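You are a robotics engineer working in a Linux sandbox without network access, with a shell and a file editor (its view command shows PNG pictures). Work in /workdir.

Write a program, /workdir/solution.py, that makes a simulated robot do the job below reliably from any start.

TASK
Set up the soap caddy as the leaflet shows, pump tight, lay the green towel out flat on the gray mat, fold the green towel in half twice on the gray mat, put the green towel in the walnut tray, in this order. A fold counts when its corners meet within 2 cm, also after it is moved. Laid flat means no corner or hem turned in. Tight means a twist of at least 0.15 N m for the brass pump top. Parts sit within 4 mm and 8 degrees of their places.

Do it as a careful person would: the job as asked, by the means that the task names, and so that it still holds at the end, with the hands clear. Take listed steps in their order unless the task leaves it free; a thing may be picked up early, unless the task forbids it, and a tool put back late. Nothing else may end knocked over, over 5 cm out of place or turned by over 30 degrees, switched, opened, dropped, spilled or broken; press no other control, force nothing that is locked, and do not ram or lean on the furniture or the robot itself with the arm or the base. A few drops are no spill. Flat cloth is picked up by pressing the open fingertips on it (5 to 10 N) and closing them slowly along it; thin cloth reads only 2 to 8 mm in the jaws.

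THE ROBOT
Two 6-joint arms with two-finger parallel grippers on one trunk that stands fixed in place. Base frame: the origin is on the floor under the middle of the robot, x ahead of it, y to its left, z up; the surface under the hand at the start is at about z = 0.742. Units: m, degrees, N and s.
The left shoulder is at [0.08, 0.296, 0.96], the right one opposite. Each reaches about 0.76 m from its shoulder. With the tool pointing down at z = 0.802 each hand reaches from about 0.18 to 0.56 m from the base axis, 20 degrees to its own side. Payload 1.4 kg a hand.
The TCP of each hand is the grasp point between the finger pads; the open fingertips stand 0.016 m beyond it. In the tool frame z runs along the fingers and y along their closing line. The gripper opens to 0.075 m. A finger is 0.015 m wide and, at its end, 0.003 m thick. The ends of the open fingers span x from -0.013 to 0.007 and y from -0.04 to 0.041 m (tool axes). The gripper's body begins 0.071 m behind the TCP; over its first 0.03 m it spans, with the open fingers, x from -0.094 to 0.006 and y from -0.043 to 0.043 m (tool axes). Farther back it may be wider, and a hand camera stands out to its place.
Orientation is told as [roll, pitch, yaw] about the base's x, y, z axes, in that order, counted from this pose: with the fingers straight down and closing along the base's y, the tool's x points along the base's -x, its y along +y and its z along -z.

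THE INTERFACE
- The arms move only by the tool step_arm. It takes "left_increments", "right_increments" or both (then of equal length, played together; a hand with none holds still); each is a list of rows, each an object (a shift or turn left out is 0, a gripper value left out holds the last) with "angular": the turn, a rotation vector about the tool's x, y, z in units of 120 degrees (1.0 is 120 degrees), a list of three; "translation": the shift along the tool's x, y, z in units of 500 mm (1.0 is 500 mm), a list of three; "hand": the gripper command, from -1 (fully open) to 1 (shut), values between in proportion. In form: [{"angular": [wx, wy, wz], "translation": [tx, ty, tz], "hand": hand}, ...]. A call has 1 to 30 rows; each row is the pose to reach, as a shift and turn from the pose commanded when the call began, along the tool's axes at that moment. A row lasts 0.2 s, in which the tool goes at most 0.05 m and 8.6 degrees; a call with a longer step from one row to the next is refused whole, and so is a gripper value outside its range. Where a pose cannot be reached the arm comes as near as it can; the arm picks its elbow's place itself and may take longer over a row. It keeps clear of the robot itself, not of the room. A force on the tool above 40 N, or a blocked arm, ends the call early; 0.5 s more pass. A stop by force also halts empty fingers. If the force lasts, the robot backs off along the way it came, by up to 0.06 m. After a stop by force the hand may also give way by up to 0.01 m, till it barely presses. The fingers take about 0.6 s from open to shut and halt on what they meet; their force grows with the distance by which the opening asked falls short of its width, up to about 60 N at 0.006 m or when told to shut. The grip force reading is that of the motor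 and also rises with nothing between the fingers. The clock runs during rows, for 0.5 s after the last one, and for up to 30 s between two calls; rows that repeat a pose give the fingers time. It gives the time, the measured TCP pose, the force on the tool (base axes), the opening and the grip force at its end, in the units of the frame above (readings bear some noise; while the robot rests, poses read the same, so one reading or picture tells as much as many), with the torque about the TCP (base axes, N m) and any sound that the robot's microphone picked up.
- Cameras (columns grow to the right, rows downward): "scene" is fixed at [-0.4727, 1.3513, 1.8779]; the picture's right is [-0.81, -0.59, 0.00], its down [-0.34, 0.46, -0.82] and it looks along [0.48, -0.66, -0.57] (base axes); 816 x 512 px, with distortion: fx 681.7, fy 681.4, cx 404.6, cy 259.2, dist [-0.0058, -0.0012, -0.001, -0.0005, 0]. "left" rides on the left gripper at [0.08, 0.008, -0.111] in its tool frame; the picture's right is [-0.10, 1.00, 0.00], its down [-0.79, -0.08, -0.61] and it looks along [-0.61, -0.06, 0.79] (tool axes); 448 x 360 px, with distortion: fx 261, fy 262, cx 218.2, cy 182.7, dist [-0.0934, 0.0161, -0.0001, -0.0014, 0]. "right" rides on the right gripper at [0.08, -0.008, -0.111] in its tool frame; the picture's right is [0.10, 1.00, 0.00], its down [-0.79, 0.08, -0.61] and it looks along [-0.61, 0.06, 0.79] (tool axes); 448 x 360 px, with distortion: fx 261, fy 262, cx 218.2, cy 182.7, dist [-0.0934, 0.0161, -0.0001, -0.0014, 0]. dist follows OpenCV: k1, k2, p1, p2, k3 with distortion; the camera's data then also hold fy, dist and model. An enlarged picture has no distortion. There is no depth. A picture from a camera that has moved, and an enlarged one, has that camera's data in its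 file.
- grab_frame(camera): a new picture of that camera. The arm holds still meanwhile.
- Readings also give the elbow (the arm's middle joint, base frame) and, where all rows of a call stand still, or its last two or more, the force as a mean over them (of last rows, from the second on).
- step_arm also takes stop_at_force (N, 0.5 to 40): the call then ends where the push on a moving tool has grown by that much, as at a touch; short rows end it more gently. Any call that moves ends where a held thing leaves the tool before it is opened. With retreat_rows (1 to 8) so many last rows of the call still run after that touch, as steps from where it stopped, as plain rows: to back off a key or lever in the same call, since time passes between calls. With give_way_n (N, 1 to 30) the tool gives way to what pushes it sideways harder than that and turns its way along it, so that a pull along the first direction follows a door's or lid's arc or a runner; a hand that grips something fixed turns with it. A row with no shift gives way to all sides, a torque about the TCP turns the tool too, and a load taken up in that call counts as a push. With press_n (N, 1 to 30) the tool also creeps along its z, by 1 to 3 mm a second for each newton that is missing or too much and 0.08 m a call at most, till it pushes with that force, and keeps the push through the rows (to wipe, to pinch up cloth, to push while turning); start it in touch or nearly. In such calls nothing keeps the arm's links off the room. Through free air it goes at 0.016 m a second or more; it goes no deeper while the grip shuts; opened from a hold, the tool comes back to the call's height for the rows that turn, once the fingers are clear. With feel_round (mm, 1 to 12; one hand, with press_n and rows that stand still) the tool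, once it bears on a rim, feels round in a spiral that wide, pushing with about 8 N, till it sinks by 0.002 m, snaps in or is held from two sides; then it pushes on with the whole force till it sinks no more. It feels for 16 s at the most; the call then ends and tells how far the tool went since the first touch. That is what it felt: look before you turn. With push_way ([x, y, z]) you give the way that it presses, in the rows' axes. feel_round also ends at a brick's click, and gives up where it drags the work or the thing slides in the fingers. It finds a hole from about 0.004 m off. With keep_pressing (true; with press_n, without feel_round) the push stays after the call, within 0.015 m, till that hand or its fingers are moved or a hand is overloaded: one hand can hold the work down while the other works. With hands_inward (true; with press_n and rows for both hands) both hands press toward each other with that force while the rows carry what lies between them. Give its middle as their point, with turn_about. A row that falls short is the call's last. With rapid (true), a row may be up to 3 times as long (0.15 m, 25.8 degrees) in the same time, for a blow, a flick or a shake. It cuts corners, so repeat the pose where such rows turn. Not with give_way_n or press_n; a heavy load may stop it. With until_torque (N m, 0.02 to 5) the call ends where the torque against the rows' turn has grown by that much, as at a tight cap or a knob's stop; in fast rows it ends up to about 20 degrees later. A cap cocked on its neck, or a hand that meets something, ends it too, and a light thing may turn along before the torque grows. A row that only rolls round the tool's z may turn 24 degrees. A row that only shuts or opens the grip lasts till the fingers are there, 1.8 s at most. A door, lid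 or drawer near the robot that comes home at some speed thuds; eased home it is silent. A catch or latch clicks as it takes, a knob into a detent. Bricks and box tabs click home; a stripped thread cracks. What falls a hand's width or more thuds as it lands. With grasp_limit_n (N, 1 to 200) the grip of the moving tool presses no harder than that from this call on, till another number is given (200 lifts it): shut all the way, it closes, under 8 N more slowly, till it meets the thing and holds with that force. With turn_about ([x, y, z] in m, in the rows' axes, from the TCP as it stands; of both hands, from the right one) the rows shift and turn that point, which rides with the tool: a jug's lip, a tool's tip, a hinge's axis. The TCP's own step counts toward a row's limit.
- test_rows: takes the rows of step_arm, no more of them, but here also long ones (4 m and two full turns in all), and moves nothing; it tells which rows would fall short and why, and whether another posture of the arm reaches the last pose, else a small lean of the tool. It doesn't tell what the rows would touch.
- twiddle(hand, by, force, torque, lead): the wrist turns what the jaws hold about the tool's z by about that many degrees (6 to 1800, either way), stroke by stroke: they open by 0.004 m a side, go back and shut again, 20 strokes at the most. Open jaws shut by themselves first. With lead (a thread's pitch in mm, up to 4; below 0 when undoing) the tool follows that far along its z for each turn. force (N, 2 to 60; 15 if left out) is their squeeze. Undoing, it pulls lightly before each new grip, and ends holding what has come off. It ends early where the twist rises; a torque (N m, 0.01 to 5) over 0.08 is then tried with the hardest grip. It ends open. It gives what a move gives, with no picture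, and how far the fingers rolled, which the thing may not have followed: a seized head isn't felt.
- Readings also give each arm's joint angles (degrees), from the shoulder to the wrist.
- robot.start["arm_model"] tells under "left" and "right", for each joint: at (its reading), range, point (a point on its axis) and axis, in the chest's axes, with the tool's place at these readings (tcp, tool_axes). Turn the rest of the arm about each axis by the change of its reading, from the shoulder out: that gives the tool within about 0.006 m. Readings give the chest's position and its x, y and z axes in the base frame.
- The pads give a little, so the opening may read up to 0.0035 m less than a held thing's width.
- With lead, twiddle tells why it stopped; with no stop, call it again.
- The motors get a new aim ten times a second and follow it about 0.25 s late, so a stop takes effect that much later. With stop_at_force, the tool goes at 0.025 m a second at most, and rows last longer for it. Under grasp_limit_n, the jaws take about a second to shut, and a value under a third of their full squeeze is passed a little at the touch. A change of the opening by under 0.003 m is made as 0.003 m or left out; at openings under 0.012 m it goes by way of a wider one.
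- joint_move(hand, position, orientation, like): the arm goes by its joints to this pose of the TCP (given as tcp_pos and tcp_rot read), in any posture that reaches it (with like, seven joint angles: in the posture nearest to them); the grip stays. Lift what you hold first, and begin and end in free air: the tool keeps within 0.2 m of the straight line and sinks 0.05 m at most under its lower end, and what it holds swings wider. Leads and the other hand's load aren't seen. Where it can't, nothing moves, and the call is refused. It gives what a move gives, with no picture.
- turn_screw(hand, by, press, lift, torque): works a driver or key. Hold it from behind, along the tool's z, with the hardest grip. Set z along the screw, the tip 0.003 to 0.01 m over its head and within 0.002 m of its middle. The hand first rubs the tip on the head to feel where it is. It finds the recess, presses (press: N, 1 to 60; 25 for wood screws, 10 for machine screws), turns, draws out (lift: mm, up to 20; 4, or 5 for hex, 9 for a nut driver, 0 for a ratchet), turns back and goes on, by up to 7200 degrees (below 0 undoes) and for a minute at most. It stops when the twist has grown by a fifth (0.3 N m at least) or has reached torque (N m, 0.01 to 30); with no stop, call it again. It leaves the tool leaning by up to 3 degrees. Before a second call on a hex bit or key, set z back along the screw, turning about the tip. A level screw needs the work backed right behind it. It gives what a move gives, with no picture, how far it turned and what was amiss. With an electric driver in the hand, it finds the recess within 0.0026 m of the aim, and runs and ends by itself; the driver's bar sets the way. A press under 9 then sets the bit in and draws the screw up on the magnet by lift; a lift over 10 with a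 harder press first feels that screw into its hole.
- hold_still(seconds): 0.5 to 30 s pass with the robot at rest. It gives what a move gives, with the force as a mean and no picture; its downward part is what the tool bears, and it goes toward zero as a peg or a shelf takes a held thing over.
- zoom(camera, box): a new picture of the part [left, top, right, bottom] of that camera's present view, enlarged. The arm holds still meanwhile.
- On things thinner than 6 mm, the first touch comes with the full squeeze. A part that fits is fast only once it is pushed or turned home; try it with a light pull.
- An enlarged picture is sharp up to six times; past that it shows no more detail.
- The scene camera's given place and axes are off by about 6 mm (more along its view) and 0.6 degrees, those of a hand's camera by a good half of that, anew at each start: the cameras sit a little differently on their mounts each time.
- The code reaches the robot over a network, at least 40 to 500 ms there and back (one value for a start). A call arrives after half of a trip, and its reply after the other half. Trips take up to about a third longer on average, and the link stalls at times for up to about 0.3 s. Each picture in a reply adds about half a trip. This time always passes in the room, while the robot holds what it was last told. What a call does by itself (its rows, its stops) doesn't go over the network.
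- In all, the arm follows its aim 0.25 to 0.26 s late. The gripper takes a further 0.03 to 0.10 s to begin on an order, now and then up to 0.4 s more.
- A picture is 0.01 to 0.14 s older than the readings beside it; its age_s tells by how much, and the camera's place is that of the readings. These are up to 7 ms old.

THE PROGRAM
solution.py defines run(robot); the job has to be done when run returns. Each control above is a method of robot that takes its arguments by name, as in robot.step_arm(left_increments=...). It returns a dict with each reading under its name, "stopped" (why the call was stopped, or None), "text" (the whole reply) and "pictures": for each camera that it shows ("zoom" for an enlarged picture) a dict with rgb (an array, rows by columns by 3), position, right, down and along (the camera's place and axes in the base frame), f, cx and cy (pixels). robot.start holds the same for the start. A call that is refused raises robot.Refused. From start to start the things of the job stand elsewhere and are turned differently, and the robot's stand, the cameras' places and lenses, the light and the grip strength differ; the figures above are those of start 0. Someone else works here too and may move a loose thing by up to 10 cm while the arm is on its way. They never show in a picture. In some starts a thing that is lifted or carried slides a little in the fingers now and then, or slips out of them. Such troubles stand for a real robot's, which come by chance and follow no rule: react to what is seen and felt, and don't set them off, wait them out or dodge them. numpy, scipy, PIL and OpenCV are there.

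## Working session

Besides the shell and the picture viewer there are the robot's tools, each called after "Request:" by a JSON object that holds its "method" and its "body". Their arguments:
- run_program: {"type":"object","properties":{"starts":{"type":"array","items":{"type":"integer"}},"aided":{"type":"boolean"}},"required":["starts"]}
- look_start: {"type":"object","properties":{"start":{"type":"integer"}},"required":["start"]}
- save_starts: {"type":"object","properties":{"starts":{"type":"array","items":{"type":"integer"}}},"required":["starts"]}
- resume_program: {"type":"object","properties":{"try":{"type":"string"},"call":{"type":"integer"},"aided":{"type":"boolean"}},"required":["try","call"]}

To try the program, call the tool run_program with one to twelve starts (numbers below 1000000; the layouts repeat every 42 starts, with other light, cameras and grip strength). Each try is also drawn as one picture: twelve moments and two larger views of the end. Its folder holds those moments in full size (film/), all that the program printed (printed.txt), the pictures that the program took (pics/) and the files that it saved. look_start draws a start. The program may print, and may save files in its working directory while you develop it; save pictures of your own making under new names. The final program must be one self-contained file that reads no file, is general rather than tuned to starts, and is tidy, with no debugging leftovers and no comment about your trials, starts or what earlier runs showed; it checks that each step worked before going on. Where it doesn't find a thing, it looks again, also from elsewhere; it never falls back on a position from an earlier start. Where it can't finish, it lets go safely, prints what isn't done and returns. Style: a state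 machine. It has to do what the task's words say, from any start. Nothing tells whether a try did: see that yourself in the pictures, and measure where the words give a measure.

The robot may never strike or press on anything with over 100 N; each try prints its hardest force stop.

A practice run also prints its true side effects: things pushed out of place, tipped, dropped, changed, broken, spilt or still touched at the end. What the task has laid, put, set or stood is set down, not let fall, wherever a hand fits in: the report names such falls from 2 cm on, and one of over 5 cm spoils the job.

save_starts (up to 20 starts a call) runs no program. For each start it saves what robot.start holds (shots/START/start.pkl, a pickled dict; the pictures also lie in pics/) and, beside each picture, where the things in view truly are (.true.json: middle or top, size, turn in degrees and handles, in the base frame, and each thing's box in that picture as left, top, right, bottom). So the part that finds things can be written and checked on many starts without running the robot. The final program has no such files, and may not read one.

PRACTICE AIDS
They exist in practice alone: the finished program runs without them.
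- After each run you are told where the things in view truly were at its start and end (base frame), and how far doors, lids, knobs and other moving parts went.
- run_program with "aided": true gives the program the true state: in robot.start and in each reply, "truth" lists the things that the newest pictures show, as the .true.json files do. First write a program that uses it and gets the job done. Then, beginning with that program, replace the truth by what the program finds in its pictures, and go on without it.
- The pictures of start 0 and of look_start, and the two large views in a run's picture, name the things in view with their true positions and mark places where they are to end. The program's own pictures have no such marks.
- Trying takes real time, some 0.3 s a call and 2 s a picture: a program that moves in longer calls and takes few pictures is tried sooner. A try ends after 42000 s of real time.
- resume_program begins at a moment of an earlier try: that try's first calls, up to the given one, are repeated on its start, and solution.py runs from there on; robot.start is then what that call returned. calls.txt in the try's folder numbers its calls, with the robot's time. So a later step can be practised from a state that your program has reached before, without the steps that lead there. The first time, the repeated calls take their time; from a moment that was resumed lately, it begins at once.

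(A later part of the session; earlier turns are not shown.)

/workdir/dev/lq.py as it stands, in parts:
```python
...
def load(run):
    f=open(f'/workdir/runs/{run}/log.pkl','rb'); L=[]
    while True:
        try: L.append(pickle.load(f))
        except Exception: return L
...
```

View /workdir/dev/a.png

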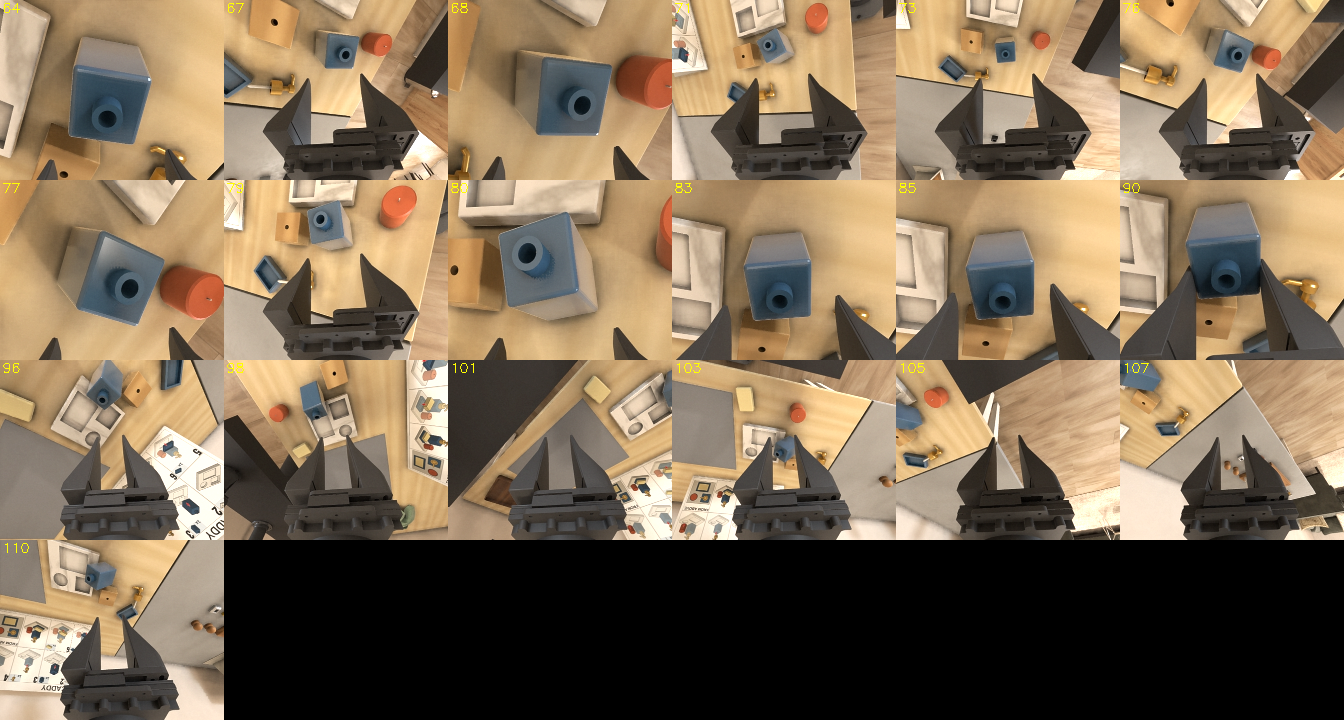

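```bash
cd /workdir/dev; cat ty.py; cat rec.py; cat x.py; python - <<'E'
import pickle
f=open('/workdir/runs/082_start454/log.pkl','rb')
while True:
    try: n,name,kw,r=pickle.load(f)
    except EOFError: break
    if 69<=n<=80 or n in (101,104):
        t=r.get('truth')
        if t:
            for x in (t if isinstance(t,list) else t.get('things',[])):
                if 'bottle' in str(x.get('name','')): print(n,name,{k:v for k,v in x.items() if k not in('name','box','handles')})
E
```

```text
import pickle,sys,glob,re,numpy as np
for d in sorted(glob.glob('/workdir/runs/%s_*'%sys.argv[1])):
    st=[(int(m.group(2)),m.group(1)) for m in re.finditer(r'== (.*?) call (\d+)',open(d+'/out.txt').read())]
    f=open(d+'/log.pkl','rb'); last={}; out=[]
    while True:
        try: n,name,kw,r=pickle.load(f)
        except EOFError: break
        for t in r.get('truth') or []:
            k=t['name'].split()[0]
            if k not in sys.argv[2:]: continue
            p=np.array(t.get('centre',t.get('top')))*1e3
            if k in last and np.linalg.norm(p-last[k][0])>9:
                out.append('%s %d-%d %s [%s]'%(k,last[k][1],n,(p-last[k][0]).round().astype(int).tolist(),','.join(s[1].split()[0]+str(s[0]) for i,s in enumerate(st) if s[0]<n and (i+1==len(st) or st[i+1][0]>last[k][1]))[:70]))
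            last[k]=(p,n)
    print(d[-8:],'\n   '.join(out))

# ======================================================= development only
import pickle, time, traceback, sys, os
np.set_printoptions(precision=1, suppress=True, linewidth=200)
class Rec:
    """Logs every call; pictures are in pics/ by call number."""
    def __init__(s, robot, first=0):
        s.robot, s.start, s.n, s.truth, s.clock = robot, robot.start, first, {}, 0
        s.f = open('log.pkl', 'wb') if type(robot).__name__ != 'Replay' else None
        s.keep('start', {}, robot.start)
    def keep(s, name, kw, r):
        for t in r.get('truth') or []: s.truth[t['name']] = t
        s.clock = r.get('clock', s.clock)
        if s.f:
            q = dict(r); q['pictures'] = {k: {a: b for a, b in p.items() if a != 'rgb'} for k, p in (r.get('pictures') or {}).items()}
            pickle.dump((s.n, name, kw, q), s.f); s.f.flush()
            if name == 'zoom':
                with open('ims.pkl', 'ab') as f:
                    pickle.dump((s.n, cv2.imencode('.jpg', np.asarray(r['pictures']['zoom']['rgb'], np.uint8)[:, :, ::-1], [cv2.IMWRITE_JPEG_QUALITY, 96, cv2.IMWRITE_JPEG_SAMPLING_FACTOR, cv2.IMWRITE_JPEG_SAMPLING_FACTOR_444])[1]), f)
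    def __getattr__(s, name):
        if name.startswith('__'): raise AttributeError(name)
        if name == 'Refused': return s.robot.Refused
        def call(**kw):
            s.n += 1
            r = getattr(s.robot, name)(**kw)
            s.keep(name, kw, r)
            if name != 'zoom':
                x = [l for l in r['text'].split('\n') if not l.startswith(('left_', 'right_', 'chest', 'clock')) and ' joints allow' not in l]
                if x: print(f'   [{s.n}]', ' | '.join(x)[:230])
            return r
        return call
def true_of(rec, name):
    return next((t for n, t in rec.truth.items() if n.endswith({'pump': 'top'}.get(name, name))), None)
def show_things(body, names=None):
    for t in body.things.values():
        g = true_of(body.robot, t.name)
        if names and t.name not in names: continue
        if t.pose is None: print(t.name, None, end='; ')
        elif g: print(t.name, (t.centre() - g.get('centre', g.get('top'))) * 1e3, round(wrap(bearing(t.pose[:3, 0]) / DEG - g['yaw'], 90), 1), end='; ')
    print()
_picture = Body.picture
def _logged_picture(s, arm, *a, **k):
    v = _picture(s, arm, *a, **k); v.n = s.robot.n
    if not s.robot.f: s.robot.robot.views[v.n] = v
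    return v
Body.picture = _logged_picture
def plain(o):
    if type(o).__name__ in ('Solid',): return ('Solid', o.pose, o.half * 2, o.is_round)
    return o
def checkpoint(body, label, **extra):
    d = dict(things={n: t.pose for n, t in body.things.items()}, wood=body.woods, unseen={k: plain(v) for k, v in body.unseen.items()}, extra=extra, n=body.robot.n,
             arms={a.side: dict(play=a.play, wind=a.wind, slack=a.slack, opening=a.opening, joints=a.joints, width=a.width, grasp=a.grasp, held=a.held and a.held.name, values=a.rig.values, mount=a.rig.stated_mount) for a in (body.left, body.right)})
    if body.robot.f: pickle.dump(d, open(f'cp_{body.robot.n}.pkl', 'wb'))
    print(f'== {label} call {body.robot.n} t={body.robot.clock:.0f} cpu={time.process_time():.0f}')
def restore(body, d):
    for n, p in d['things'].items(): body.things[n].pose = p
    body.woods = {k: (lambda w: list(w) if np.ndim(w) == 2 or not len(w) else [w] * 5)(d['wood'].get(k, [])) for k in ('left', 'right')}; body.unseen = {k: Solid(*v[1:]) for k, v in d['unseen'].items()}
    for a in (body.left, body.right):
        e = d['arms'][a.side]
        for k in ('play', 'wind', 'slack', 'opening', 'joints', 'width', 'grasp'): setattr(a, k, e[k])
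        a.held = e['held'] and body.things[e['held']]; a.rig.values = e['values']; a.rig.stated_mount = e['mount']
    return d['extra']
class Tee:
    def __init__(s): s.f, s.out, s.buf = open('out.txt', 'w'), sys.stdout, ''
    def write(s, t):
        s.f.write(t); s.f.flush(); s.buf += t
        *lines, s.buf = s.buf.split('\n')
        for l in lines:
            for key in ('EXC', 'CRASH', 'Not done', 'All done'):
                if key in l: s.out.write(l[l.index(key):][:(400 if key in ('EXC', '!!') else 90)] + '\n'); break
    def flush(s): pass
def run(robot):
    rec = Rec(robot); sys.stdout = tee = Tee()
    try: main(rec)
    except Exception as e:
        tb = traceback.extract_tb(e.__traceback__)
        print('EXC', repr(e)[:300], [(f.name, f.lineno) for f in tb[2:]])
    print(); sys.stdout = tee.out
def resumed(rec, path, n=None):
    d = pickle.load(open('/workdir/runs/' + path, 'rb')); rec.n = n or d['n']
    now = rec.start
    rec.start = pickle.load(open('/workdir/shots/0/start.pkl', 'rb'))
    b = Body(rec); b.extra = restore(b, d)
    if n:
        for a in (b.left, b.right): a.note(now)
    return b
_fitrun = Fit.run
def _logged_fit(s, *a):
    _fitrun(s, *a)
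    if len(s.views) <= 2 and s.things and os.getcwd().startswith('/workdir/runs'):
        with open('fits.pkl', 'ab') as f:
            for v in s.views:
                P = [v.outline(t, t.pose)[0] for t in s.things]
                pickle.dump((getattr(v, 'n', 0), [v.project(p[v.shows(p, others(s.scenery, t))]) for p, t in zip(P, s.things)], v.tool, v.camera, v.opening, {t.name: t.pose for t in s.scenery}), f)
Fit.run = _logged_fit
def own(rec): return np.array(true_of(rec,'towel')['own_corners'])
def tell(rec,tag=''):
    g=true_of(rec,'towel')
    if g: print('!!',rec.n,tag,str((own(rec)*1e3).astype(int).tolist()).replace(', ',','),g.get('lies_open'),g.get('top_z'))
def scene(rec,at,w=.5,tag=''):
    p=pickle.load(open('/workdir/shots/%d/start.pkl'%(int(os.getcwd().split('start')[-1])%42),'rb'))['pictures']['scene']
    l=apply(inverse(stated_camera(p)),np.array(at,float)); u=np.array([p['cx'],p['cy']])+p['f']*l[:2]/l[2]; h=p['f']*w/l[2]/2
    rec.zoom(camera='scene',box=[int(v) for v in (u[0]-1.24*h,u[1]-h,u[0]+1.24*h,u[1]+h)])
_pinit=Patch.__init__
def _logged_patch(s,views,*a,**k):
    _pinit(s,views,*a,**k)
    if not os.getcwd().startswith('/workdir/runs'): return
    W=[v.shows(s.chart.points)*1. for v in views]
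    im=sum(sample(v.rgb,v.project(s.chart.points))*w[...,None] for v,w in zip(views,W))/np.maximum(sum(W),1)[...,None]
    im=np.clip(im[:,:,::-1]*1.3,0,255).astype(np.uint8).copy()
    for P,c in ((s.outline,(255,255,0)),(s.unsure,(0,0,255))):
        u=np.round(s.chart.cells(P)).astype(int)[::3]; im[u[:,1],u[:,0]]=c
    im=im.transpose(1,0,2)[::-1,::-1]; im=im[100:300,70:330].copy() if len(im)>300 else np.pad(cv2.resize(im,(200,200)),((0,0),(30,30),(0,0))); cv2.putText(im,str(views[-1].n),(2,12),0,.45,(0,255,255),1)
    cv2.imwrite('patch_%04d.png'%views[-1].n,im)
Patch.__init__=_logged_patch
Job.TOWEL_TRIES=18
def note(s,tag,level=0):
    rec=s.body.robot; g=true_of(rec,'towel'); t=''
    if g:
        c=own(rec); t=str(((c-s.centre())*1e3).astype(int).tolist()).replace(' ','')+' %.2f'%g['lies_open']
        if tag.startswith('look f1'): t=str(((c[[0,1]]-c[[3,2]])*np.sign(c[0,2]-c[3,2])*1e3)[np.argsort(-c[:2,1]),:2].round().astype(int).tolist())
        if tag.startswith(('look f2','tray')):
            u=unit((c.mean(0)-g['centre'])*[1,1,0]); sg=np.sign(u[1]); u=heading(bearing(u)+sg*35*DEG); d=(c[np.argsort(c[:,2])]-c.mean(0))*1e3
            t='out %s far %s spread %.0f'%((d@u).round(),(d@np.cross(u,UP)*sg).round(),cdist(d[:,:2],d[:,:2]).max())
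        if tag.startswith('look f0'): print(t); t='%.2f'%g['lies_open']
    print('!!' if level>1 else '--',rec.n,tag,t)
    if level==1: scene(rec,s.centre()+.08*UP,.5)

def peek(s,v,corner,ways,layers,outer,upper):
    print('!!',v.n,'peek %s/%.0f'%((outer*1e3).round(),norm(outer-upper)*1e3))
    pickle.dump((v.n,v.camera,v.focal,v.middle,corner,*ways,own(s.body.robot),layers),open('peek.pkl','ab'))
69 zoom {'centre': [0.353, 0.435, 0.785], 'size': [0.05, 0.05, 0.09], 'yaw': 16.0, 'tilt': 0, 'foot_top_z': [0.74, 0.83]}
70 step_arm {'centre': [0.353, 0.435, 0.785], 'size': [0.05, 0.05, 0.09], 'yaw': 16.0, 'tilt': 0, 'foot_top_z': [0.74, 0.83]}
71 step_arm {'centre': [0.353, 0.435, 0.785], 'size': [0.05, 0.05, 0.09], 'yaw': 16.0, 'tilt': 0, 'foot_top_z': [0.74, 0.83]}
72 step_arm {'centre': [0.353, 0.434, 0.785], 'size': [0.05, 0.05, 0.09], 'yaw': 16.0, 'tilt': 0, 'foot_top_z': [0.74, 0.831]}
73 zoom {'centre': [0.353, 0.434, 0.785], 'size': [0.05, 0.05, 0.09], 'yaw': 16.0, 'tilt': 0, 'foot_top_z': [0.74, 0.831]}
74 step_arm {'centre': [0.376, 0.388, 0.789], 'size': [0.05, 0.05, 0.09], 'yaw': 0.0, 'tilt': 40, 'foot_top_z': [0.738, 0.839]}
75 step_arm {'centre': [0.376, 0.388, 0.789], 'size': [0.05, 0.05, 0.09], 'yaw': 0.0, 'tilt': 40, 'foot_top_z': [0.738, 0.839]}
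76 step_arm {'centre': [0.376, 0.388, 0.789], 'size': [0.05, 0.05, 0.09], 'yaw': 0.0, 'tilt': 40, 'foot_top_z': [0.738, 0.839]}
77 step_arm {'centre': [0.376, 0.388, 0.789], 'size': [0.05, 0.05, 0.09], 'yaw': 0.0, 'tilt': 40, 'foot_top_z': [0.738, 0.839]}
78 zoom {'centre': [0.376, 0.388, 0.789], 'size': [0.05, 0.05, 0.09], 'yaw': 0.0, 'tilt': 40, 'foot_top_z': [0.738, 0.839]}
79 step_arm {'centre': [0.376, 0.388, 0.789], 'size': [0.05, 0.05, 0.09], 'yaw': 0.0, 'tilt': 40, 'foot_top_z': [0.738, 0.839]}
80 zoom {'centre': [0.376, 0.388, 0.789], 'size': [0.05, 0.05, 0.09], 'yaw': 0.0, 'tilt': 40, 'foot_top_z': [0.738, 0.839]}
101 zoom {'centre': [0.376, 0.388, 0.789], 'size': [0.05, 0.05, 0.09], 'yaw': 0.0, 'tilt': 40, 'foot_top_z': [0.738, 0.839]}
104 zoom {'centre': [0.376, 0.388, 0.789], 'size': [0.05, 0.05, 0.09], 'yaw': 0.0, 'tilt': 40, 'foot_top_z': [0.738, 0.839]}
```

```bash
cd /workdir/dev; cat src/30_vision.py
```

```text
# ---------------------------------------------------------------- pictures

WHOLE_VIEW = [0, 0, 448, 360]
OPPONENT = np.array([[3.0, -3.0, 0.0], [0.0, 2.0, -2.0], [1 / 3, 1 / 3, 1 / 3]], np.float32)
HUE = np.array([[1.0, -1.0, 0.0], [0.0, 1.0, -1.0], [1 / 3, 1 / 3, 1 / 3]], np.float32)
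ANY_WOOD = np.array([(0.18, 0.36, 4.9), (0.14, 0.15, 0.65)], np.float32)


def blur(image, sigma):
    return cv2.GaussianBlur(image, (0, 0), sigma)


def sample(image, pixels):
    """The image's values at these pixels (... x 2), interpolated; zero outside of it."""
    flat = np.clip(pixels.reshape(-1, 2), -1e4, 1e4).astype(np.float32)
    padded = np.zeros((len(flat) // 1024 + 1, 1024, 2), np.float32)
    padded.reshape(-1, 2)[:len(flat)] = flat
    values = cv2.remap(image, padded, None, cv2.INTER_LINEAR)
    return values.reshape((-1,) + image.shape[2:])[:len(flat)].reshape(pixels.shape[:-1] + image.shape[2:])


def disc(radius):
    return cv2.getStructuringElement(cv2.MORPH_ELLIPSE, (2 * radius + 1, 2 * radius + 1))


class View:
    """One picture of a hand's camera, with the best knowledge of where it was taken from."""
    SLACK = np.array([0.003, 0.002, 0.002, 0.003, 0.003, 0.003])

    def __init__(self, picture, arm, earlier_woods):
        rig = arm.rig
        self.rig, self.opening = rig, arm.width
        self.rgb = blur(np.asarray(picture['rgb'], np.float32), 0.7)
        self.focal, self.middle = picture['f'], np.array([picture['cx'], picture['cy']]) - 0.5
        self.joints = backward(rig.side, stated_camera(picture) @ inverse(rig.stated_mount))
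        self.play, self.slack = arm.play, arm.slack
        self.update()
        self.free = self.beside_gripper()
        self.hue = np.log(blur(self.rgb, 0.8) + 4) @ HUE.T
        self.wood = self.table_colour(earlier_woods)
        self.cache = {}

    def update(self):
        self.basis = self.rig.basis(self.joints, self.play)
        frames = link_frames(self.rig.side, self.joints + self.basis @ self.rig.values[:Rig.OWN] + self.slack)
        self.pivots, self.axes = joint_axes(frames)
        self.tool = tool_pose(frames)
        self.camera = self.tool @ self.rig.mount()
        self.eye = self.camera[:3, 3]

    def coarse(self):
        """The same view in a third of its size."""
        small = copy.copy(self)
        small.rgb, small.hue, small.free = (blur(image, 1.0)[::3, ::3] for image in (self.rgb, self.hue, self.free))
        small.focal, small.middle, small.cache = self.focal / 3, self.middle / 3, {}
        return small

    def local(self, points):
        return (points - self.eye) @ self.camera[:3, :3]

    def project(self, points):
        local = self.local(points)
        return self.middle + self.focal * local[..., :2] / np.maximum(local[..., 2:], 1e-4)

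    def rays(self, pixels):
        flat = (np.asarray(pixels, float) - self.middle) / self.focal
        return unit(flat @ self.camera[:3, :2].T + self.camera[:3, 2])

    def on_level(self, pixels, height):
        rays = self.rays(pixels)
        return self.eye + rays * ((height - self.eye[2]) / np.minimum(rays[..., 2:], -1e-6))

    def beside_gripper(self):
        """1 where the picture shows the room, 0 at its border and where it shows the hand itself."""
        free = np.zeros(self.rgb.shape[:2], np.uint8)
        free[1:-1, 1:-1] = 1
        palm = block((0.1, 0.1 + self.opening / 3, 0.03), 0.001, -0.094) - [0.044, 0, 0]
        fingers = finger_points(self.opening).reshape(2, -1, 3)
        hulls = [palm] + [f[f[:, 0] > -0.05] for f in fingers] + [f[f[:, 2] < -0.027] for f in fingers]
        for points in hulls:
            pixels = np.round(self.project(apply(self.tool, points))).astype(np.int32)
            cv2.fillConvexPoly(free, cv2.convexHull(pixels), 0)
        margin = 0.011 if self.rig.values.any() else 0.04
        return cv2.erode(free, disc(int(self.focal * margin) + 1)).astype(np.float32)

    def blank(self, balls):
        """Leaves out the part of the picture that these balls cover."""
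        for centre, radius, depth in zip(balls.centres, balls.radii, self.local(balls.centres)[:, 2]):
            if depth > 0.5 * norm(centre - self.eye):
                size = self.focal * (radius + 0.008) * norm(centre - self.eye) / depth ** 2
                cv2.circle(self.free, np.round(self.project(centre)).astype(int).tolist(), int(size), 0, -1)

    def table_colour(self, earlier):
        """Colour of the table's wood in this picture; that of the earlier pictures where little of it shows."""
        usual, spread = (np.median(earlier, 0), (0.08, 0.11, 0.5)) if len(earlier) > 4 else ANY_WOOD
        rows, columns = np.mgrid[0:self.rgb.shape[0]:4, 0:self.rgb.shape[1]:4]
        spots = self.on_level(np.stack([columns, rows], -1), TABLE)
        hue = self.hue[rows, columns]
        wood = (self.free[rows, columns] > 0) & (spots[..., 0] > 0.3) & (spots[..., 0] < 0.85)
        wood &= (np.abs(spots[..., 1]) < 0.7) & (np.abs(hue - usual) < spread).all(-1)
        return np.median(hue[wood], 0) if wood.sum() > 400 else usual

    def likeness(self, colour):
        """From 0 to 1 for each pixel: whether its colour lies within these bounds."""
        key = np.asarray(colour).tobytes()
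        if key not in self.cache:
            hue = self.hue - self.wood
            inside = np.minimum(hue - colour[0], colour[1] - hue) / [0.02, 0.04, 0.15]
            self.cache[key] = np.clip(inside.min(-1) + 0.5, 0, 1).astype(np.float32)
        return self.cache[key]

    def edge_field(self):
        """Strength and direction of the picture's edges, as a vector of the doubled angle."""
        if 'edges' not in self.cache:
            tones = np.log(blur(self.rgb, 1.4) + 15) @ OPPONENT.T
            across, down = cv2.Sobel(tones, cv2.CV_32F, 1, 0), cv2.Sobel(tones, cv2.CV_32F, 0, 1)
            xx, yy, xy = (across ** 2).sum(-1), (down ** 2).sum(-1), (across * down).sum(-1)
            self.cache['edges'] = np.stack([xx - yy, 2 * xy], -1) / (xx + yy + 0.04)[..., None]
        return self.cache['edges']

    def in_sight(self, points, solids):
        seen = np.ones(points.shape[:-1], bool)
        for solid in solids:
            seen &= ~solid.hides(self.eye, points)
        return seen

    def shows(self, points, solids=()):
        return (sample(self.free, self.project(points)) > 0.99) & self.in_sight(points, solids)

    def share_of(self, thing, solids):
        """How much of the thing's outline this view shows."""
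        seen = self.shows(self.outline(thing, thing.pose)[0], solids)
        return seen.sum() / (len(seen) + 1)

    def outline(self, thing, pose, spacing=5):
        """Points on the thing's outline and rims: places, outward directions in the picture, pieces.

        Rim points have the piece number -1.
        """
        places, outwards, numbers, hulls = [np.zeros((0, 3))], [np.zeros((0, 2))], [np.zeros(0, int)], []
        for number, piece in enumerate(thing.pieces):
            world = apply(pose, piece)
            world = world[self.local(world)[:, 2] > 0.01]
            if len(world) < len(piece):
                continue
            pixels = self.project(world)
            ring = cv2.convexHull(pixels.astype(np.float32), returnPoints=False)[:, 0]
            following = np.roll(ring, -1)
            sides = pixels[following] - pixels[ring]
            normals = unit(sides[:, ::-1] * [1, -1])
            run = np.concatenate([[0], np.cumsum(norm(sides))])
            count = int(np.clip(run[-1] / spacing, 6, 90))
            stations = (np.arange(count) + 0.5) * run[-1] / count
            side = np.searchsorted(run, stations) - 1
            part = (stations - run[side]) / np.diff(run)[side]
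            near, far = self.local(world[ring[side]])[:, 2], self.local(world[following[side]])[:, 2]
            part = (part * near / (part * near + (1 - part) * far))[:, None]
            places.append(world[ring[side]] * (1 - part) + world[following[side]] * part)
            outwards.append(normals[side])
            numbers.append(np.full(count, number))
            hulls.append((number, normals, (normals * pixels[ring]).sum(-1)))
        places, outwards, numbers = np.vstack(places), np.vstack(outwards), np.concatenate(numbers)
        keep = np.ones(len(places), bool)
        for number, normals, levels in hulls if len(hulls) > 1 else ():
            keep &= (numbers == number) | ((self.project(places) @ normals.T - levels).max(-1) > 1.5)
        places, outwards, numbers = places[keep], outwards[keep], numbers[keep]
        rim = apply(pose, thing.rims[:, :3])
        if len(rim) and unit(self.eye - rim[0]) @ pose[:3, 2] > 0.25:
            out = thing.rims[:, 3:] @ pose[:3, :3].T * 1e-4
            normals = unit((self.project(rim + np.cross(out, pose[:3, 2])) - self.project(rim))[:, ::-1] * [1, -1])
            normals *= np.sign(((self.project(rim + out) - self.project(rim)) * normals).sum(-1))[:, None]
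            places, outwards = np.vstack([places, rim]), np.vstack([outwards, normals])
            numbers = np.concatenate([numbers, np.full(len(rim), -1)])
        return places, outwards, numbers

    def edge_marks(self, thing, reach, solids):
        """Finds the picture's edges within reach (pixels) of the thing's expected ones.

        Gives the thing's own points, the pixels found, their directions, and how many were sought.
        """
        places, outwards, numbers = self.outline(thing, thing.pose)
        seen = self.shows(places, solids)
        places, outwards, is_rim = places[seen], outwards[seen], numbers[seen] < 0
        pixels = self.project(places)
        steps = np.arange(-reach - 1, reach + 1.01, 0.25)
        track = pixels[:, None] + outwards[:, None] * steps[:, None]
        sideways = outwards[:, None, ::-1] * [1, -1]
        profile = sum(sample(self.rgb, track + sideways * k) for k in (-1.5, 0, 1.5)) / 3
        change = ((profile[:, 8:] - profile[:, :-8]) / (profile.mean(1, keepdims=True) + 15)) @ OPPONENT.T
        strength = np.where(is_rim[:, None], change[..., 2], norm(change))
        peaks = (strength >= np.roll(strength, 1, 1)) & (strength >= np.roll(strength, -1, 1))
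        peaks[:, [0, -1]] = False
        weighed = strength * peaks * np.exp(-0.5 * (steps[4:-4] / reach) ** 2)
        found = pixels + outwards * steps[4:-4][weighed.argmax(1)][:, None]
        good = (weighed.max(1) > 0.045) & (sample(self.free, found) > 0.99)
        return apply(inverse(thing.pose), places[good]), found[good], outwards[good], len(places)

    def match(self, thing, pose, offsets, solids):
        """Sum of the evidence along the outline for each offset of the pose, and the points counted."""
        places, outwards, numbers = self.outline(thing, pose, 6)
        seen = self.in_sight(places, solids)
        outwards, numbers = outwards[seen], numbers[seen]
        pixels = self.project(places[seen] + offsets[:, None])
        free = sample(self.free, pixels) > 0.9
        doubled = np.stack([outwards[:, 0] ** 2 - outwards[:, 1] ** 2, 2 * outwards.prod(-1)], -1)
        edge = (sample(self.edge_field(), pixels) * doubled).sum(-1)
        like = self.likeness(thing.colour)
        step = sample(like, pixels - 2.5 * outwards) - sample(like, pixels + 2.5 * outwards)
        plain = (numbers < 0) | (numbers == 5)
        return (np.where(plain, edge, (edge + step) / 2) * free).sum(-1), free.sum(-1)


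def stated_camera(picture):
    pose = shift(picture['position'])
    pose[:3, :3] = Rotation.from_matrix(np.stack([picture[k] for k in ('right', 'down', 'along')], -1)).as_matrix()
    return pose


def others(things, *but):
    """The solids of all things that are known, but for the given ones."""
    return [solid for thing in things if thing not in but for solid in thing.solids()]


def evidence(views, thing, pose, solids, offsets=np.zeros((1, 3))):
    """How well the pictures bear out the thing at each offset of the pose: about 0 to 1."""
    sums, counts = zip(*(view.match(thing, pose, offsets, solids) for view in views))
    return sum(sums) / (sum(counts) + 15)


def best_pose(views, thing, poses, solids, span, step, plane=np.eye(3)[:2]):
    """The best of these poses, each tried at offsets up to span in a plane, and its evidence."""
    ticks = np.arange(-round(span / step), round(span / step) + 1) * step
    offsets = np.stack(grid(ticks, ticks), -1) @ plane
    scores = np.array([evidence(views, thing, pose, solids, offsets) for pose in poses])
    which, where = np.unravel_index(scores.argmax(), scores.shape)
    return shift(offsets[where]) @ poses[which], scores.max()


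def ranked(tries):
    return sorted(tries, key=lambda pair: -pair[1])


class Chart:
    """A grid on a level plane, onto which pictures are laid."""

    def __init__(self, low, high, height, cell):
        self.low, self.height, self.cell = np.array(low, float), height, cell
        x, y = np.meshgrid(np.arange(low[0], high[0], cell), np.arange(low[1], high[1], cell))
        self.points = np.stack([x, y, np.full(x.shape, height)], -1)

    def place(self, cells):
        cells = np.asarray(cells, float)
        return np.concatenate([self.low + cells * self.cell, np.full(cells.shape[:-1] + (1,), self.height)], -1)

    def cells(self, places):
        return (places[..., :2] - self.low) / self.cell

    def votes(self, views, colour, solids=()):
        """For each cell, how many pictures show the colour there, and how many show the cell at all."""
        total, count = np.zeros((2,) + self.points.shape[:2], np.float32)
        for view in views:
            seen = view.shows(self.points, solids)
            total += sample(view.likeness(colour), view.project(self.points)) * seen
            count += seen
        return total, count

    def patches(self, views, colour, width, number, solids=()):
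        """The likeliest middles of a patch of this colour and width."""
        total, count = self.votes(views, colour, solids)
        share = total / (count + 0.5)
        score = blur(share, 0.3 * width / self.cell) - 0.7 * blur(share, 0.8 * width / self.cell)
        found = []
        for _ in range(number):
            _, top, _, cell = cv2.minMaxLoc(score)
            if top > 0.03:
                found.append(self.place(cell))
            cv2.circle(score, cell, int(0.8 * width / self.cell), -1.0, -1)
        return found


# ---------------------------------------------------------------- fitting

def firmness(spread, axes=np.eye(3)):
    """Inverse covariance of a pose from its spread along and about these axes."""
    frame = np.kron(np.eye(2), axes)
    return frame @ np.diag(1 / np.square(spread)) @ frame.T


UNSURE = firmness([0.1, 0.1, 0.0001, 0.001, 0.001, 0.5])
ON_TABLE = firmness([0.02, 0.02, 0.0001, 0.001, 0.001, 0.3])
STEADY = firmness([0.002, 0.002, 0.0001, 0.001, 0.001, 0.03])
ROLLING = firmness([0.01, 0.01, 0.0005, 0.05, 0.05, 0.1])
ANY_WAY = firmness([0.01, 0.01, 0.01, 0.2, 0.2, 0.1])
FINGER_APEX = np.array([0.0055, 0.0018, 0.0155])


def usual_freedom(thing):
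    """How firmly a thing at rest keeps its pose in a fit."""
    if thing.name == 'candle' and abs(thing.pose[2, 2]) > 0.9:
        return firmness([0.02, 0.02, 0.0001, 0.001, 0.001, 0.001])
    return ROLLING if thing.name == 'pump' else ON_TABLE


def fingertip_marks(views):
    """Where one hand's open fingertips show in whole views, as (tool point, pixel) pairs."""
    first = views[0]
    steady = np.percentile([view.rgb.mean(-1) for view in views], 75, axis=0).astype(np.float32)
    marks = []
    for way in (-1, 1):
        tip = (FINGER_APEX + [0, first.opening / 2, 0]) * [1, way, 1]
        window = first.project(apply(first.tool, tip)) + np.stack(np.meshgrid(*[np.arange(-16, 16, 0.125)] * 2), -1)
        patch = sample(steady, window)
        dark = patch < (np.median(patch[:40]) + np.percentile(patch[-40:], 12)) / 2
        _, labels, stats, _ = cv2.connectedComponentsWithStats(dark.astype(np.uint8))
        if len(stats) > 1:
            finger = labels == 1 + stats[1:, cv2.CC_STAT_AREA].argmax()
            row = finger.any(1).argmax()
            if row > 8:
                marks.append((tip, window[row, int(np.nonzero(finger[row:row + 16])[1].mean())]))
    return marks


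class Fit:
    """Least squares that brings the things' edges onto those in the pictures.

    It varies the poses of the loose things (a dict of their firmness), each picture's own small
    joint errors unless the cameras count as known, and the calibration of the given rigs.
    """

    def __init__(self, views, loose, fixed, scenery, rigs=(), known_cameras=False):
        self.views, self.loose, self.scenery = views, loose, scenery
        self.things = list(loose) + list(fixed)
        self.rigs, self.slack_views = list(rigs), [] if known_cameras else views
        self.first_pose = {thing: thing.pose for thing in loose}
        self.columns, self.size = {}, 0
        for owner in [*self.rigs, *self.slack_views, *loose]:
            count = len(Rig.SPREAD) if owner in self.rigs else 6
            self.columns[owner] = np.arange(self.size, self.size + count)
            self.size += count
        self.tips = []
        for rig in self.rigs:
            whole = [view for view in views if view.rig is rig and view.focal < 300]
            self.tips += [(whole[0], *mark) for mark in fingertip_marks(whole)]

    def run(self, reaches=(5, 3, 2)):
        for reach in reaches:
            marks = [(view, thing, *view.edge_marks(thing, reach, others(self.scenery, thing))[:3])
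                     for view in self.views for thing in self.things]
            self.solve([mark for mark in marks if len(mark[2]) > 5], max(0.6, reach / 4))

    def solve(self, marks, tolerance, rounds=3):
        for _ in range(rounds):
            self.matrix, self.slope = np.zeros((self.size, self.size)), np.zeros(self.size)
            self.add_priors()
            for view, thing, points, pixels, outwards in marks:
                self.add_marks(view, thing, apply(thing.pose, points), pixels, outwards, tolerance)
            for view, tip, pixel in self.tips:
                self.add_marks(view, None, apply(view.tool, [tip, tip]), np.array([pixel, pixel]), np.eye(2), 20)
            self.take_step(-np.linalg.solve(self.matrix, self.slope))

    def add(self, columns, matrix, slope):
        self.matrix[np.ix_(columns, columns)] += matrix
        self.slope[columns] += slope

    def add_priors(self):
        for rig in self.rigs:
            self.add(self.columns[rig], rig.firmness(), rig.firmness() @ rig.values)
        for view in self.slack_views:
            self.add(self.columns[view], np.diag(View.SLACK ** -2), view.slack / View.SLACK ** 2)
        for thing, firm in self.loose.items():
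            self.add(self.columns[thing], firm, firm @ np.concatenate(between(self.first_pose[thing], thing.pose)))

    def add_marks(self, view, thing, places, pixels, outwards, tolerance):
        """Adds edge marks of a thing or, without one, marks of the hand's own fingers."""
        local = view.local(places)
        miss = ((view.project(places) - pixels) * outwards).sum(-1)
        pull = np.hstack([outwards, -(outwards * local[:, :2]).sum(-1, keepdims=True) / local[:, 2:]])
        pull *= view.focal / local[:, 2:]
        world_pull = pull @ view.camera[:3, :3].T
        by_joint = -np.einsum('njk,nk->nj', np.cross(view.axes, places[:, None] - view.pivots), world_pull)
        by_joint *= thing is not None
        blocks = {view: by_joint, view.rig: np.hstack([by_joint @ view.basis, -pull, -np.cross(local, pull)])}
        if thing in self.loose:
            blocks[thing] = np.hstack([world_pull, np.cross(places - thing.pose[:3, 3], world_pull)])
        owners = [owner for owner in blocks if owner in self.columns]
        if owners:
            slopes = np.hstack([blocks[owner] for owner in owners])
            weight = (1 if thing else 6) / (1 + (miss / tolerance) ** 2)
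            self.add(np.concatenate([self.columns[owner] for owner in owners]),
                     slopes.T * weight @ slopes, slopes.T * weight @ miss)

    def take_step(self, step):
        for rig in self.rigs:
            rig.values = rig.values + step[self.columns[rig]]
        for view in self.slack_views:
            view.slack = view.slack + step[self.columns[view]]
            view.update()
        for thing in self.loose:
            thing.pose = nudged(thing.pose, *step[self.columns[thing]].reshape(2, 3))


def scan(views, thing, middles, yaws, solids):
    """The best pose of a large thing that stands within 0.08 of any of the middles, and its evidence."""
    rough = [view.coarse() for view in views]
    poses = raised(turn('z', yaws), TABLE)
    tries = [best_pose(rough, thing, shift(middle * [1, 1, 0]) @ poses, solids, 0.08, 0.01) for middle in middles]
    finer = turn('z', np.arange(-2, 3) * 2 * DEG)
    tries = [best_pose(views, thing, pose @ finer, solids, 0.009, 0.003) for pose, _ in ranked(tries)[:3]]
    return ranked(tries + [(None, 0.0)])[0]


def calibrate(rig, views, anchors, loose):
    """First calibration of an arm, from the things that show in its still unsure pictures.

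    The anchors are sought in each picture by itself; those among them that are loose may move too.
    """
    marks = []
    for view, thing in itertools.product(views, anchors):
        yaws = bearing(thing.pose[:3, 0]) + np.arange(-12, 13, 6) * DEG
        pose, score = scan([view], thing, [thing.centre()], yaws, ROBOT_BODY)
        if score > 0.35:
            places, outwards, _ = view.outline(thing, pose, 20)
            seen = view.shows(places)
            marks.append((view, thing, apply(inverse(pose), places[seen]), view.project(places[seen]), outwards[seen]))
    if len(marks) < 4:
        raise Setback(f'the {rig.side} camera found too little to calibrate on')
    fit = Fit(views, {thing: UNSURE for thing in loose}, [t for t in anchors if t not in loose], anchors, [rig])
    for tolerance in (20, 5, 2):
        fit.solve(marks, tolerance)
    for view in views:
        view.free = view.beside_gripper()
    fit.run((6, 4, 2))


def attitudes(thing, tumbled):
    """The ways in which a thing may rest, each with the turns about the upright that tell it apart."""
    flat, quarter = np.eye(4), np.pi / 2
    if thing.name == 'pump':
        return [(turn('y', 101 * DEG) @ turn('z', roll * DEG), np.arange(0, 360, 12)) for roll in (79, 281)]
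    half_turn = np.arange(0, 180, 9)
    usual = {'bottle': half_turn[:10], 'stand': half_turn[:10], 'candle': [0],
             'caddy': np.arange(0, 360, 6)}.get(thing.name, half_turn)
    fallen = {'bottle': [turn('y', quarter)], 'candle': [turn('y', quarter)],
              'soap': [turn('y', quarter)], 'dish': [turn('y', quarter), turn('y', np.pi)]}
    return [(flat, usual)] + [(attitude, half_turn) for attitude in fallen.get(thing.name, []) if tumbled]


def seek(views, thing, scenery, area, floor=TABLE, tumbled=False):
    """Looks for a thing that rests on a floor between two corners; gives its pose and the evidence."""
    solids = others(scenery, thing)
    size = np.ptp(thing.points, axis=0)
    heights = {'pump': [0.015], 'bottle': [0.07] + [0.04] * tumbled}.get(thing.name, [0.9 * size[2]])
    width = 0.03 if thing.name == 'pump' else size[:2].mean()
    spots = [spot for height in heights
             for spot in Chart(*area, floor + height, 0.004).patches(views, thing.colour, width, 3, solids)]
    best, model = (None, 0.0), copy.copy(thing)
    for spot in spots:
        near = sorted((v for v in views if v.shows(spot[None], solids)[0]), key=lambda v: norm(v.eye - spot) / v.focal)
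        for attitude, yaws in attitudes(thing, tumbled) if near else ():
            rest = thing.resting(attitude, floor)
            if thing.name == 'pump':
                rest = shift(-apply(rest, UP * 0.015) * [1, 1, 0]) @ rest
            poses = shift(spot * [1, 1, 0]) @ turn('z', np.array(yaws) * DEG) @ rest
            model.pose, score = best_pose(near[:4], thing, poses, solids, max(0.015, width / 6), 0.003)
            if score > max(0.15, 0.7 * best[1]):
                fit = Fit(near, {model: ON_TABLE}, (), [t for t in scenery if t is not thing], known_cameras=True)
                fit.run((8, 4, 2) if width > 0.1 else (4, 2))
                best = ranked([best, (model.pose, evidence(near, thing, model.pose, solids)[0])])[0]
        if best[1] > 0.6:
            break
    return best
```

```bash
cd /workdir/runs; for d in 05[3-9]_* 06* 07* 08*; do [ -f $d/out.txt ] && grep -n "SLID" $d/out.txt | while read l; do n=${l%%:*}; p=$(head -$n $d/out.txt | grep "^plan\|^LEAN" | tail -1 | cut -d' ' -f1,2); echo "$d $p | $(echo $l | grep -o '\(grip [0-9.]* \|B [0-9. ]*\)\?SLID[^]]*\].\{0,60\}' | head -2 | tr '\n' '|' | cut -c1-200)"; done; done | cut -c1-230; grep -l "seat the" */out.txt | wc -l
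```

```text
053_start11 plan soap | B 0.5 5 SLID 0.42 H 0.62 [ -4.2 4.6 -614.2] [386] stops so far: 1, the hardest at 68 N | stopped in row|
053_start2 plan bottle | B 0.8 8 SLID 0.31 H 0.55 [-0.5 5.9 -5.6] B 0.8 7 H 0.54 [-0. -0.3 -0.3] down [ 0.3 0.5 -1. ]|
054_start21 plan pump | B 0.46 5 SLID 0.11 H 0.33 [ -22.9 22. -145.6] r28 r19 down [ 0.4 0.2 -1.6]|
054_start21 plan pump | grip 0.0285 SLID 0.21 H 0.38 [ -19.3 11.9 -148. ]Setback in "seat the pump": no clear way for the left arm|
054_start65 plan soap | B 0.54 8 SLID 0.35 H 0.51 [ -3. 7.9 -66.5] r13 r8 down [-2.6 1.1 -0.9]|
057_start50 plan pump | grip 0.029 SLID 0.42 H 0.57 [-3. 10.1 80.4] B 0.11 5 H 0.55 [ 0.2 -0.2 -16.5] r28 r13 B -0.02 6 H 0.65 |
057_start54 plan candle | grip 0.0412 SLID 0.23 H 0.72 [ 0.3 26.5 -16.2] [382] stopped in row 1 (left hand): the held thing left the|
057_start79 plan dish | grip 0.0559 SLID 0.18 H 0.55 [ -10.7 26. -253. ] [391] stopped in row 1 (left hand): the held thing left the|
064_start257  | grip 0.0193 SLID 0.16 H 0.73 [ 9.7 -8.5 22.3] H 0.59 [-0.2 0.4 16.9] r14confirm bottle 0.62 0.61 [1.2 0.2|
064_start269 plan bottle | grip 0.05 SLID 0.23 H 0.41 [-0.1 -1.5 1. ] B 0.81 3 H 0.56 [ 0.5 -0.2 4.6] r28 r28 B 0.79 4 H 0.5 [ 0.|
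064_start271 plan pump | SLID 0.18 H 0.34 [ 2.1 -1.2 -96.6] r3== let go call 254 t=318 cpu=34|
066_start304 plan bottle | B 0.8 5 SLID 0.29 H 0.51 [ 0.9 3.3 -9.9] r28 r28 B 0.8 6 H 0.49 [-0. -0.1 -1.3] r28 r27 down [-3.1 -|
066_start304 plan candle | grip 0.0408 SLID 0.22 H 0.74 [ 16.9 23.7 -34.5] [245] stopped in row 13 (left hand): the held thing left th|
066_start304 plan candle | B 0.5 3 SLID 0.14 H 0.43 [ -0. 4.7 -69.2] r25 r11 down [-0.5 1.8 -1.7]|
066_start305 plan bottle | B 0.82 6 SLID 0.3 H 0.52 [ 0.2 -0.1 0.3] r28 r28 B 0.82 6 H 0.49 [ 0.1 -0. 2.9] r28 r22 down [ 0.3 0|
066_start305 plan pump | grip 0.0289 SLID 0.17 H 0.42 [ 1.2 10.4 294.9] B 0.3 3 SLID 0.14 H 0.58 [ -1. -8.3 -301.3] r28 r5 B 0.21 3|
077_start329 plan candle | grip 0.0412 SLID 0.26 H 0.73 [ 1.3 23.6 30.8] B 0.73 3 H 0.61 [ 0.1 -0.2 3.3] r18 r18 B 0.7 4 H 0.56 [ 0.|
077_start330 plan bottle | B 0.81 3 SLID 0.16 H 0.47 [ -5.9 19.8 -130.9] r28 r28 B 0.81 6 H 0.46 [-0.1 -0. 2.9] r28 r28 down [ 3.5 -|
077_start339 plan candle | B 0.69 2 SLID 0.33 H 0.64 [-1.1 7.3 26.5] r17 r17 B 0.68 2 H 0.61 [0. 0.1 2.9] r16 r13 down [-0.2 -0.|
077_start366 plan pump | grip 0.0286 SLID 0.32 H 0.51 [ -0.1 1. -99.5] r9 B 0.34 2 H 0.55 [ 0.3 -0. 9.6] r8 r4 down [ 0. 0.6 -0.4]|
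077_start368 plan pump | B 0.19 1 SLID 0.33 H 0.65 [-4.8 8.9 97.1] r28 r4 B 0.43 3 H 0.52 [-0. -0.4 7.8] r2 r-7Setback in "sea|
081_start41 plan candle | B 0.7 3 SLID 0.27 H 0.54 [ 3.7 0.4 258.8] r8 r6 down [ 1.8 -1.3 2.2]|
081_start41 plan candle | B 0.75 4 SLID 0.42 H 0.58 [ -19.4 2.4 -337.2] r28 r28 B 0.75 5 H 0.52 [ 0.2 -0.2 1.6] r28 r22 down [-3.3 |
081_start41 plan candle | grip 0.0413 SLID 0.48 H 0.7 [ 3.1 -3.3 9.6] B 0.7 2 H 0.64 [-0.1 0.1 3.6] r12 r12 B 0.7 3 H 0.61 [0. 0.|
081_start420 LEAN bottle | grip 0.0551 SLID 0.09 H 0.3 [ -14.2 -1.4 -338.5] H 0.15 [-0.3 0.2 -3.3] r28confirm bottle 0.14 0.2 [ 3.3 -15|
081_start427 LEAN candle | grip 0.0458 SLID 0.32 H 0.49 [ 3.6 0.9 329.4] H 0.48 [ 0.2 -0.1 0.8] r15confirm candle 0.78 0.78 [0.2 0.2|
081_start427 plan dish | B 0.4 6 SLID 0.37 H 0.54 [ -3.1 19.2 210.5] r7Setback in "seat the dish": a move lies beyond the left a|
081_start441 LEAN bottle | SLID 0.1 H 0.27 [ -1.1 17.6 -81.8] r28confirm bottle 0.25 0.73 [ 0.4 -0.8 4.8] [-10.2 10.9 0.4|
081_start441 LEAN candle | grip 0.0473 SLID 0.38 H 0.54 [ 1.4 8.2 297.5] H 0.57 [0. 0.3 4.5] r23confirm candle 0.84 0.84 [0.6 0.4 3.|
081_start454 plan pump | B 0.06 10 SLID 0.44 H 0.6 [ 0.4 1.1 33.1] r4 r3 down [ 2.4 -1. 3.9]|
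082_start420 LEAN bottle | SLID 0.21 H 0.37 [ 2.6 -1.6 -68. ] r28confirm bottle 0.37 0.66 [1.1 6.6 0.5] [ -1.3 -2.2 0. -5|
082_start422 LEAN soap | SLID 0.11 H 0.26 [ 7.9 -6.8 209.9] r5confirm soap 0.36 0.41 [ 2.1 154.1 -92.7] [-0.7 2.6 0. 77|
082_start441 plan candle | grip 0.041 SLID 0.21 H 0.63 [ 4.3 26.4 -95.6]Setback in "seat the candle": no clear way for the left arm|
082_start454 plan bottle | grip 0.0499 SLID 0.12 H 0.46 [ 7.2 -28.3 566.9] [74] stopped in row 5 (left hand): the held thing left the |
106
```

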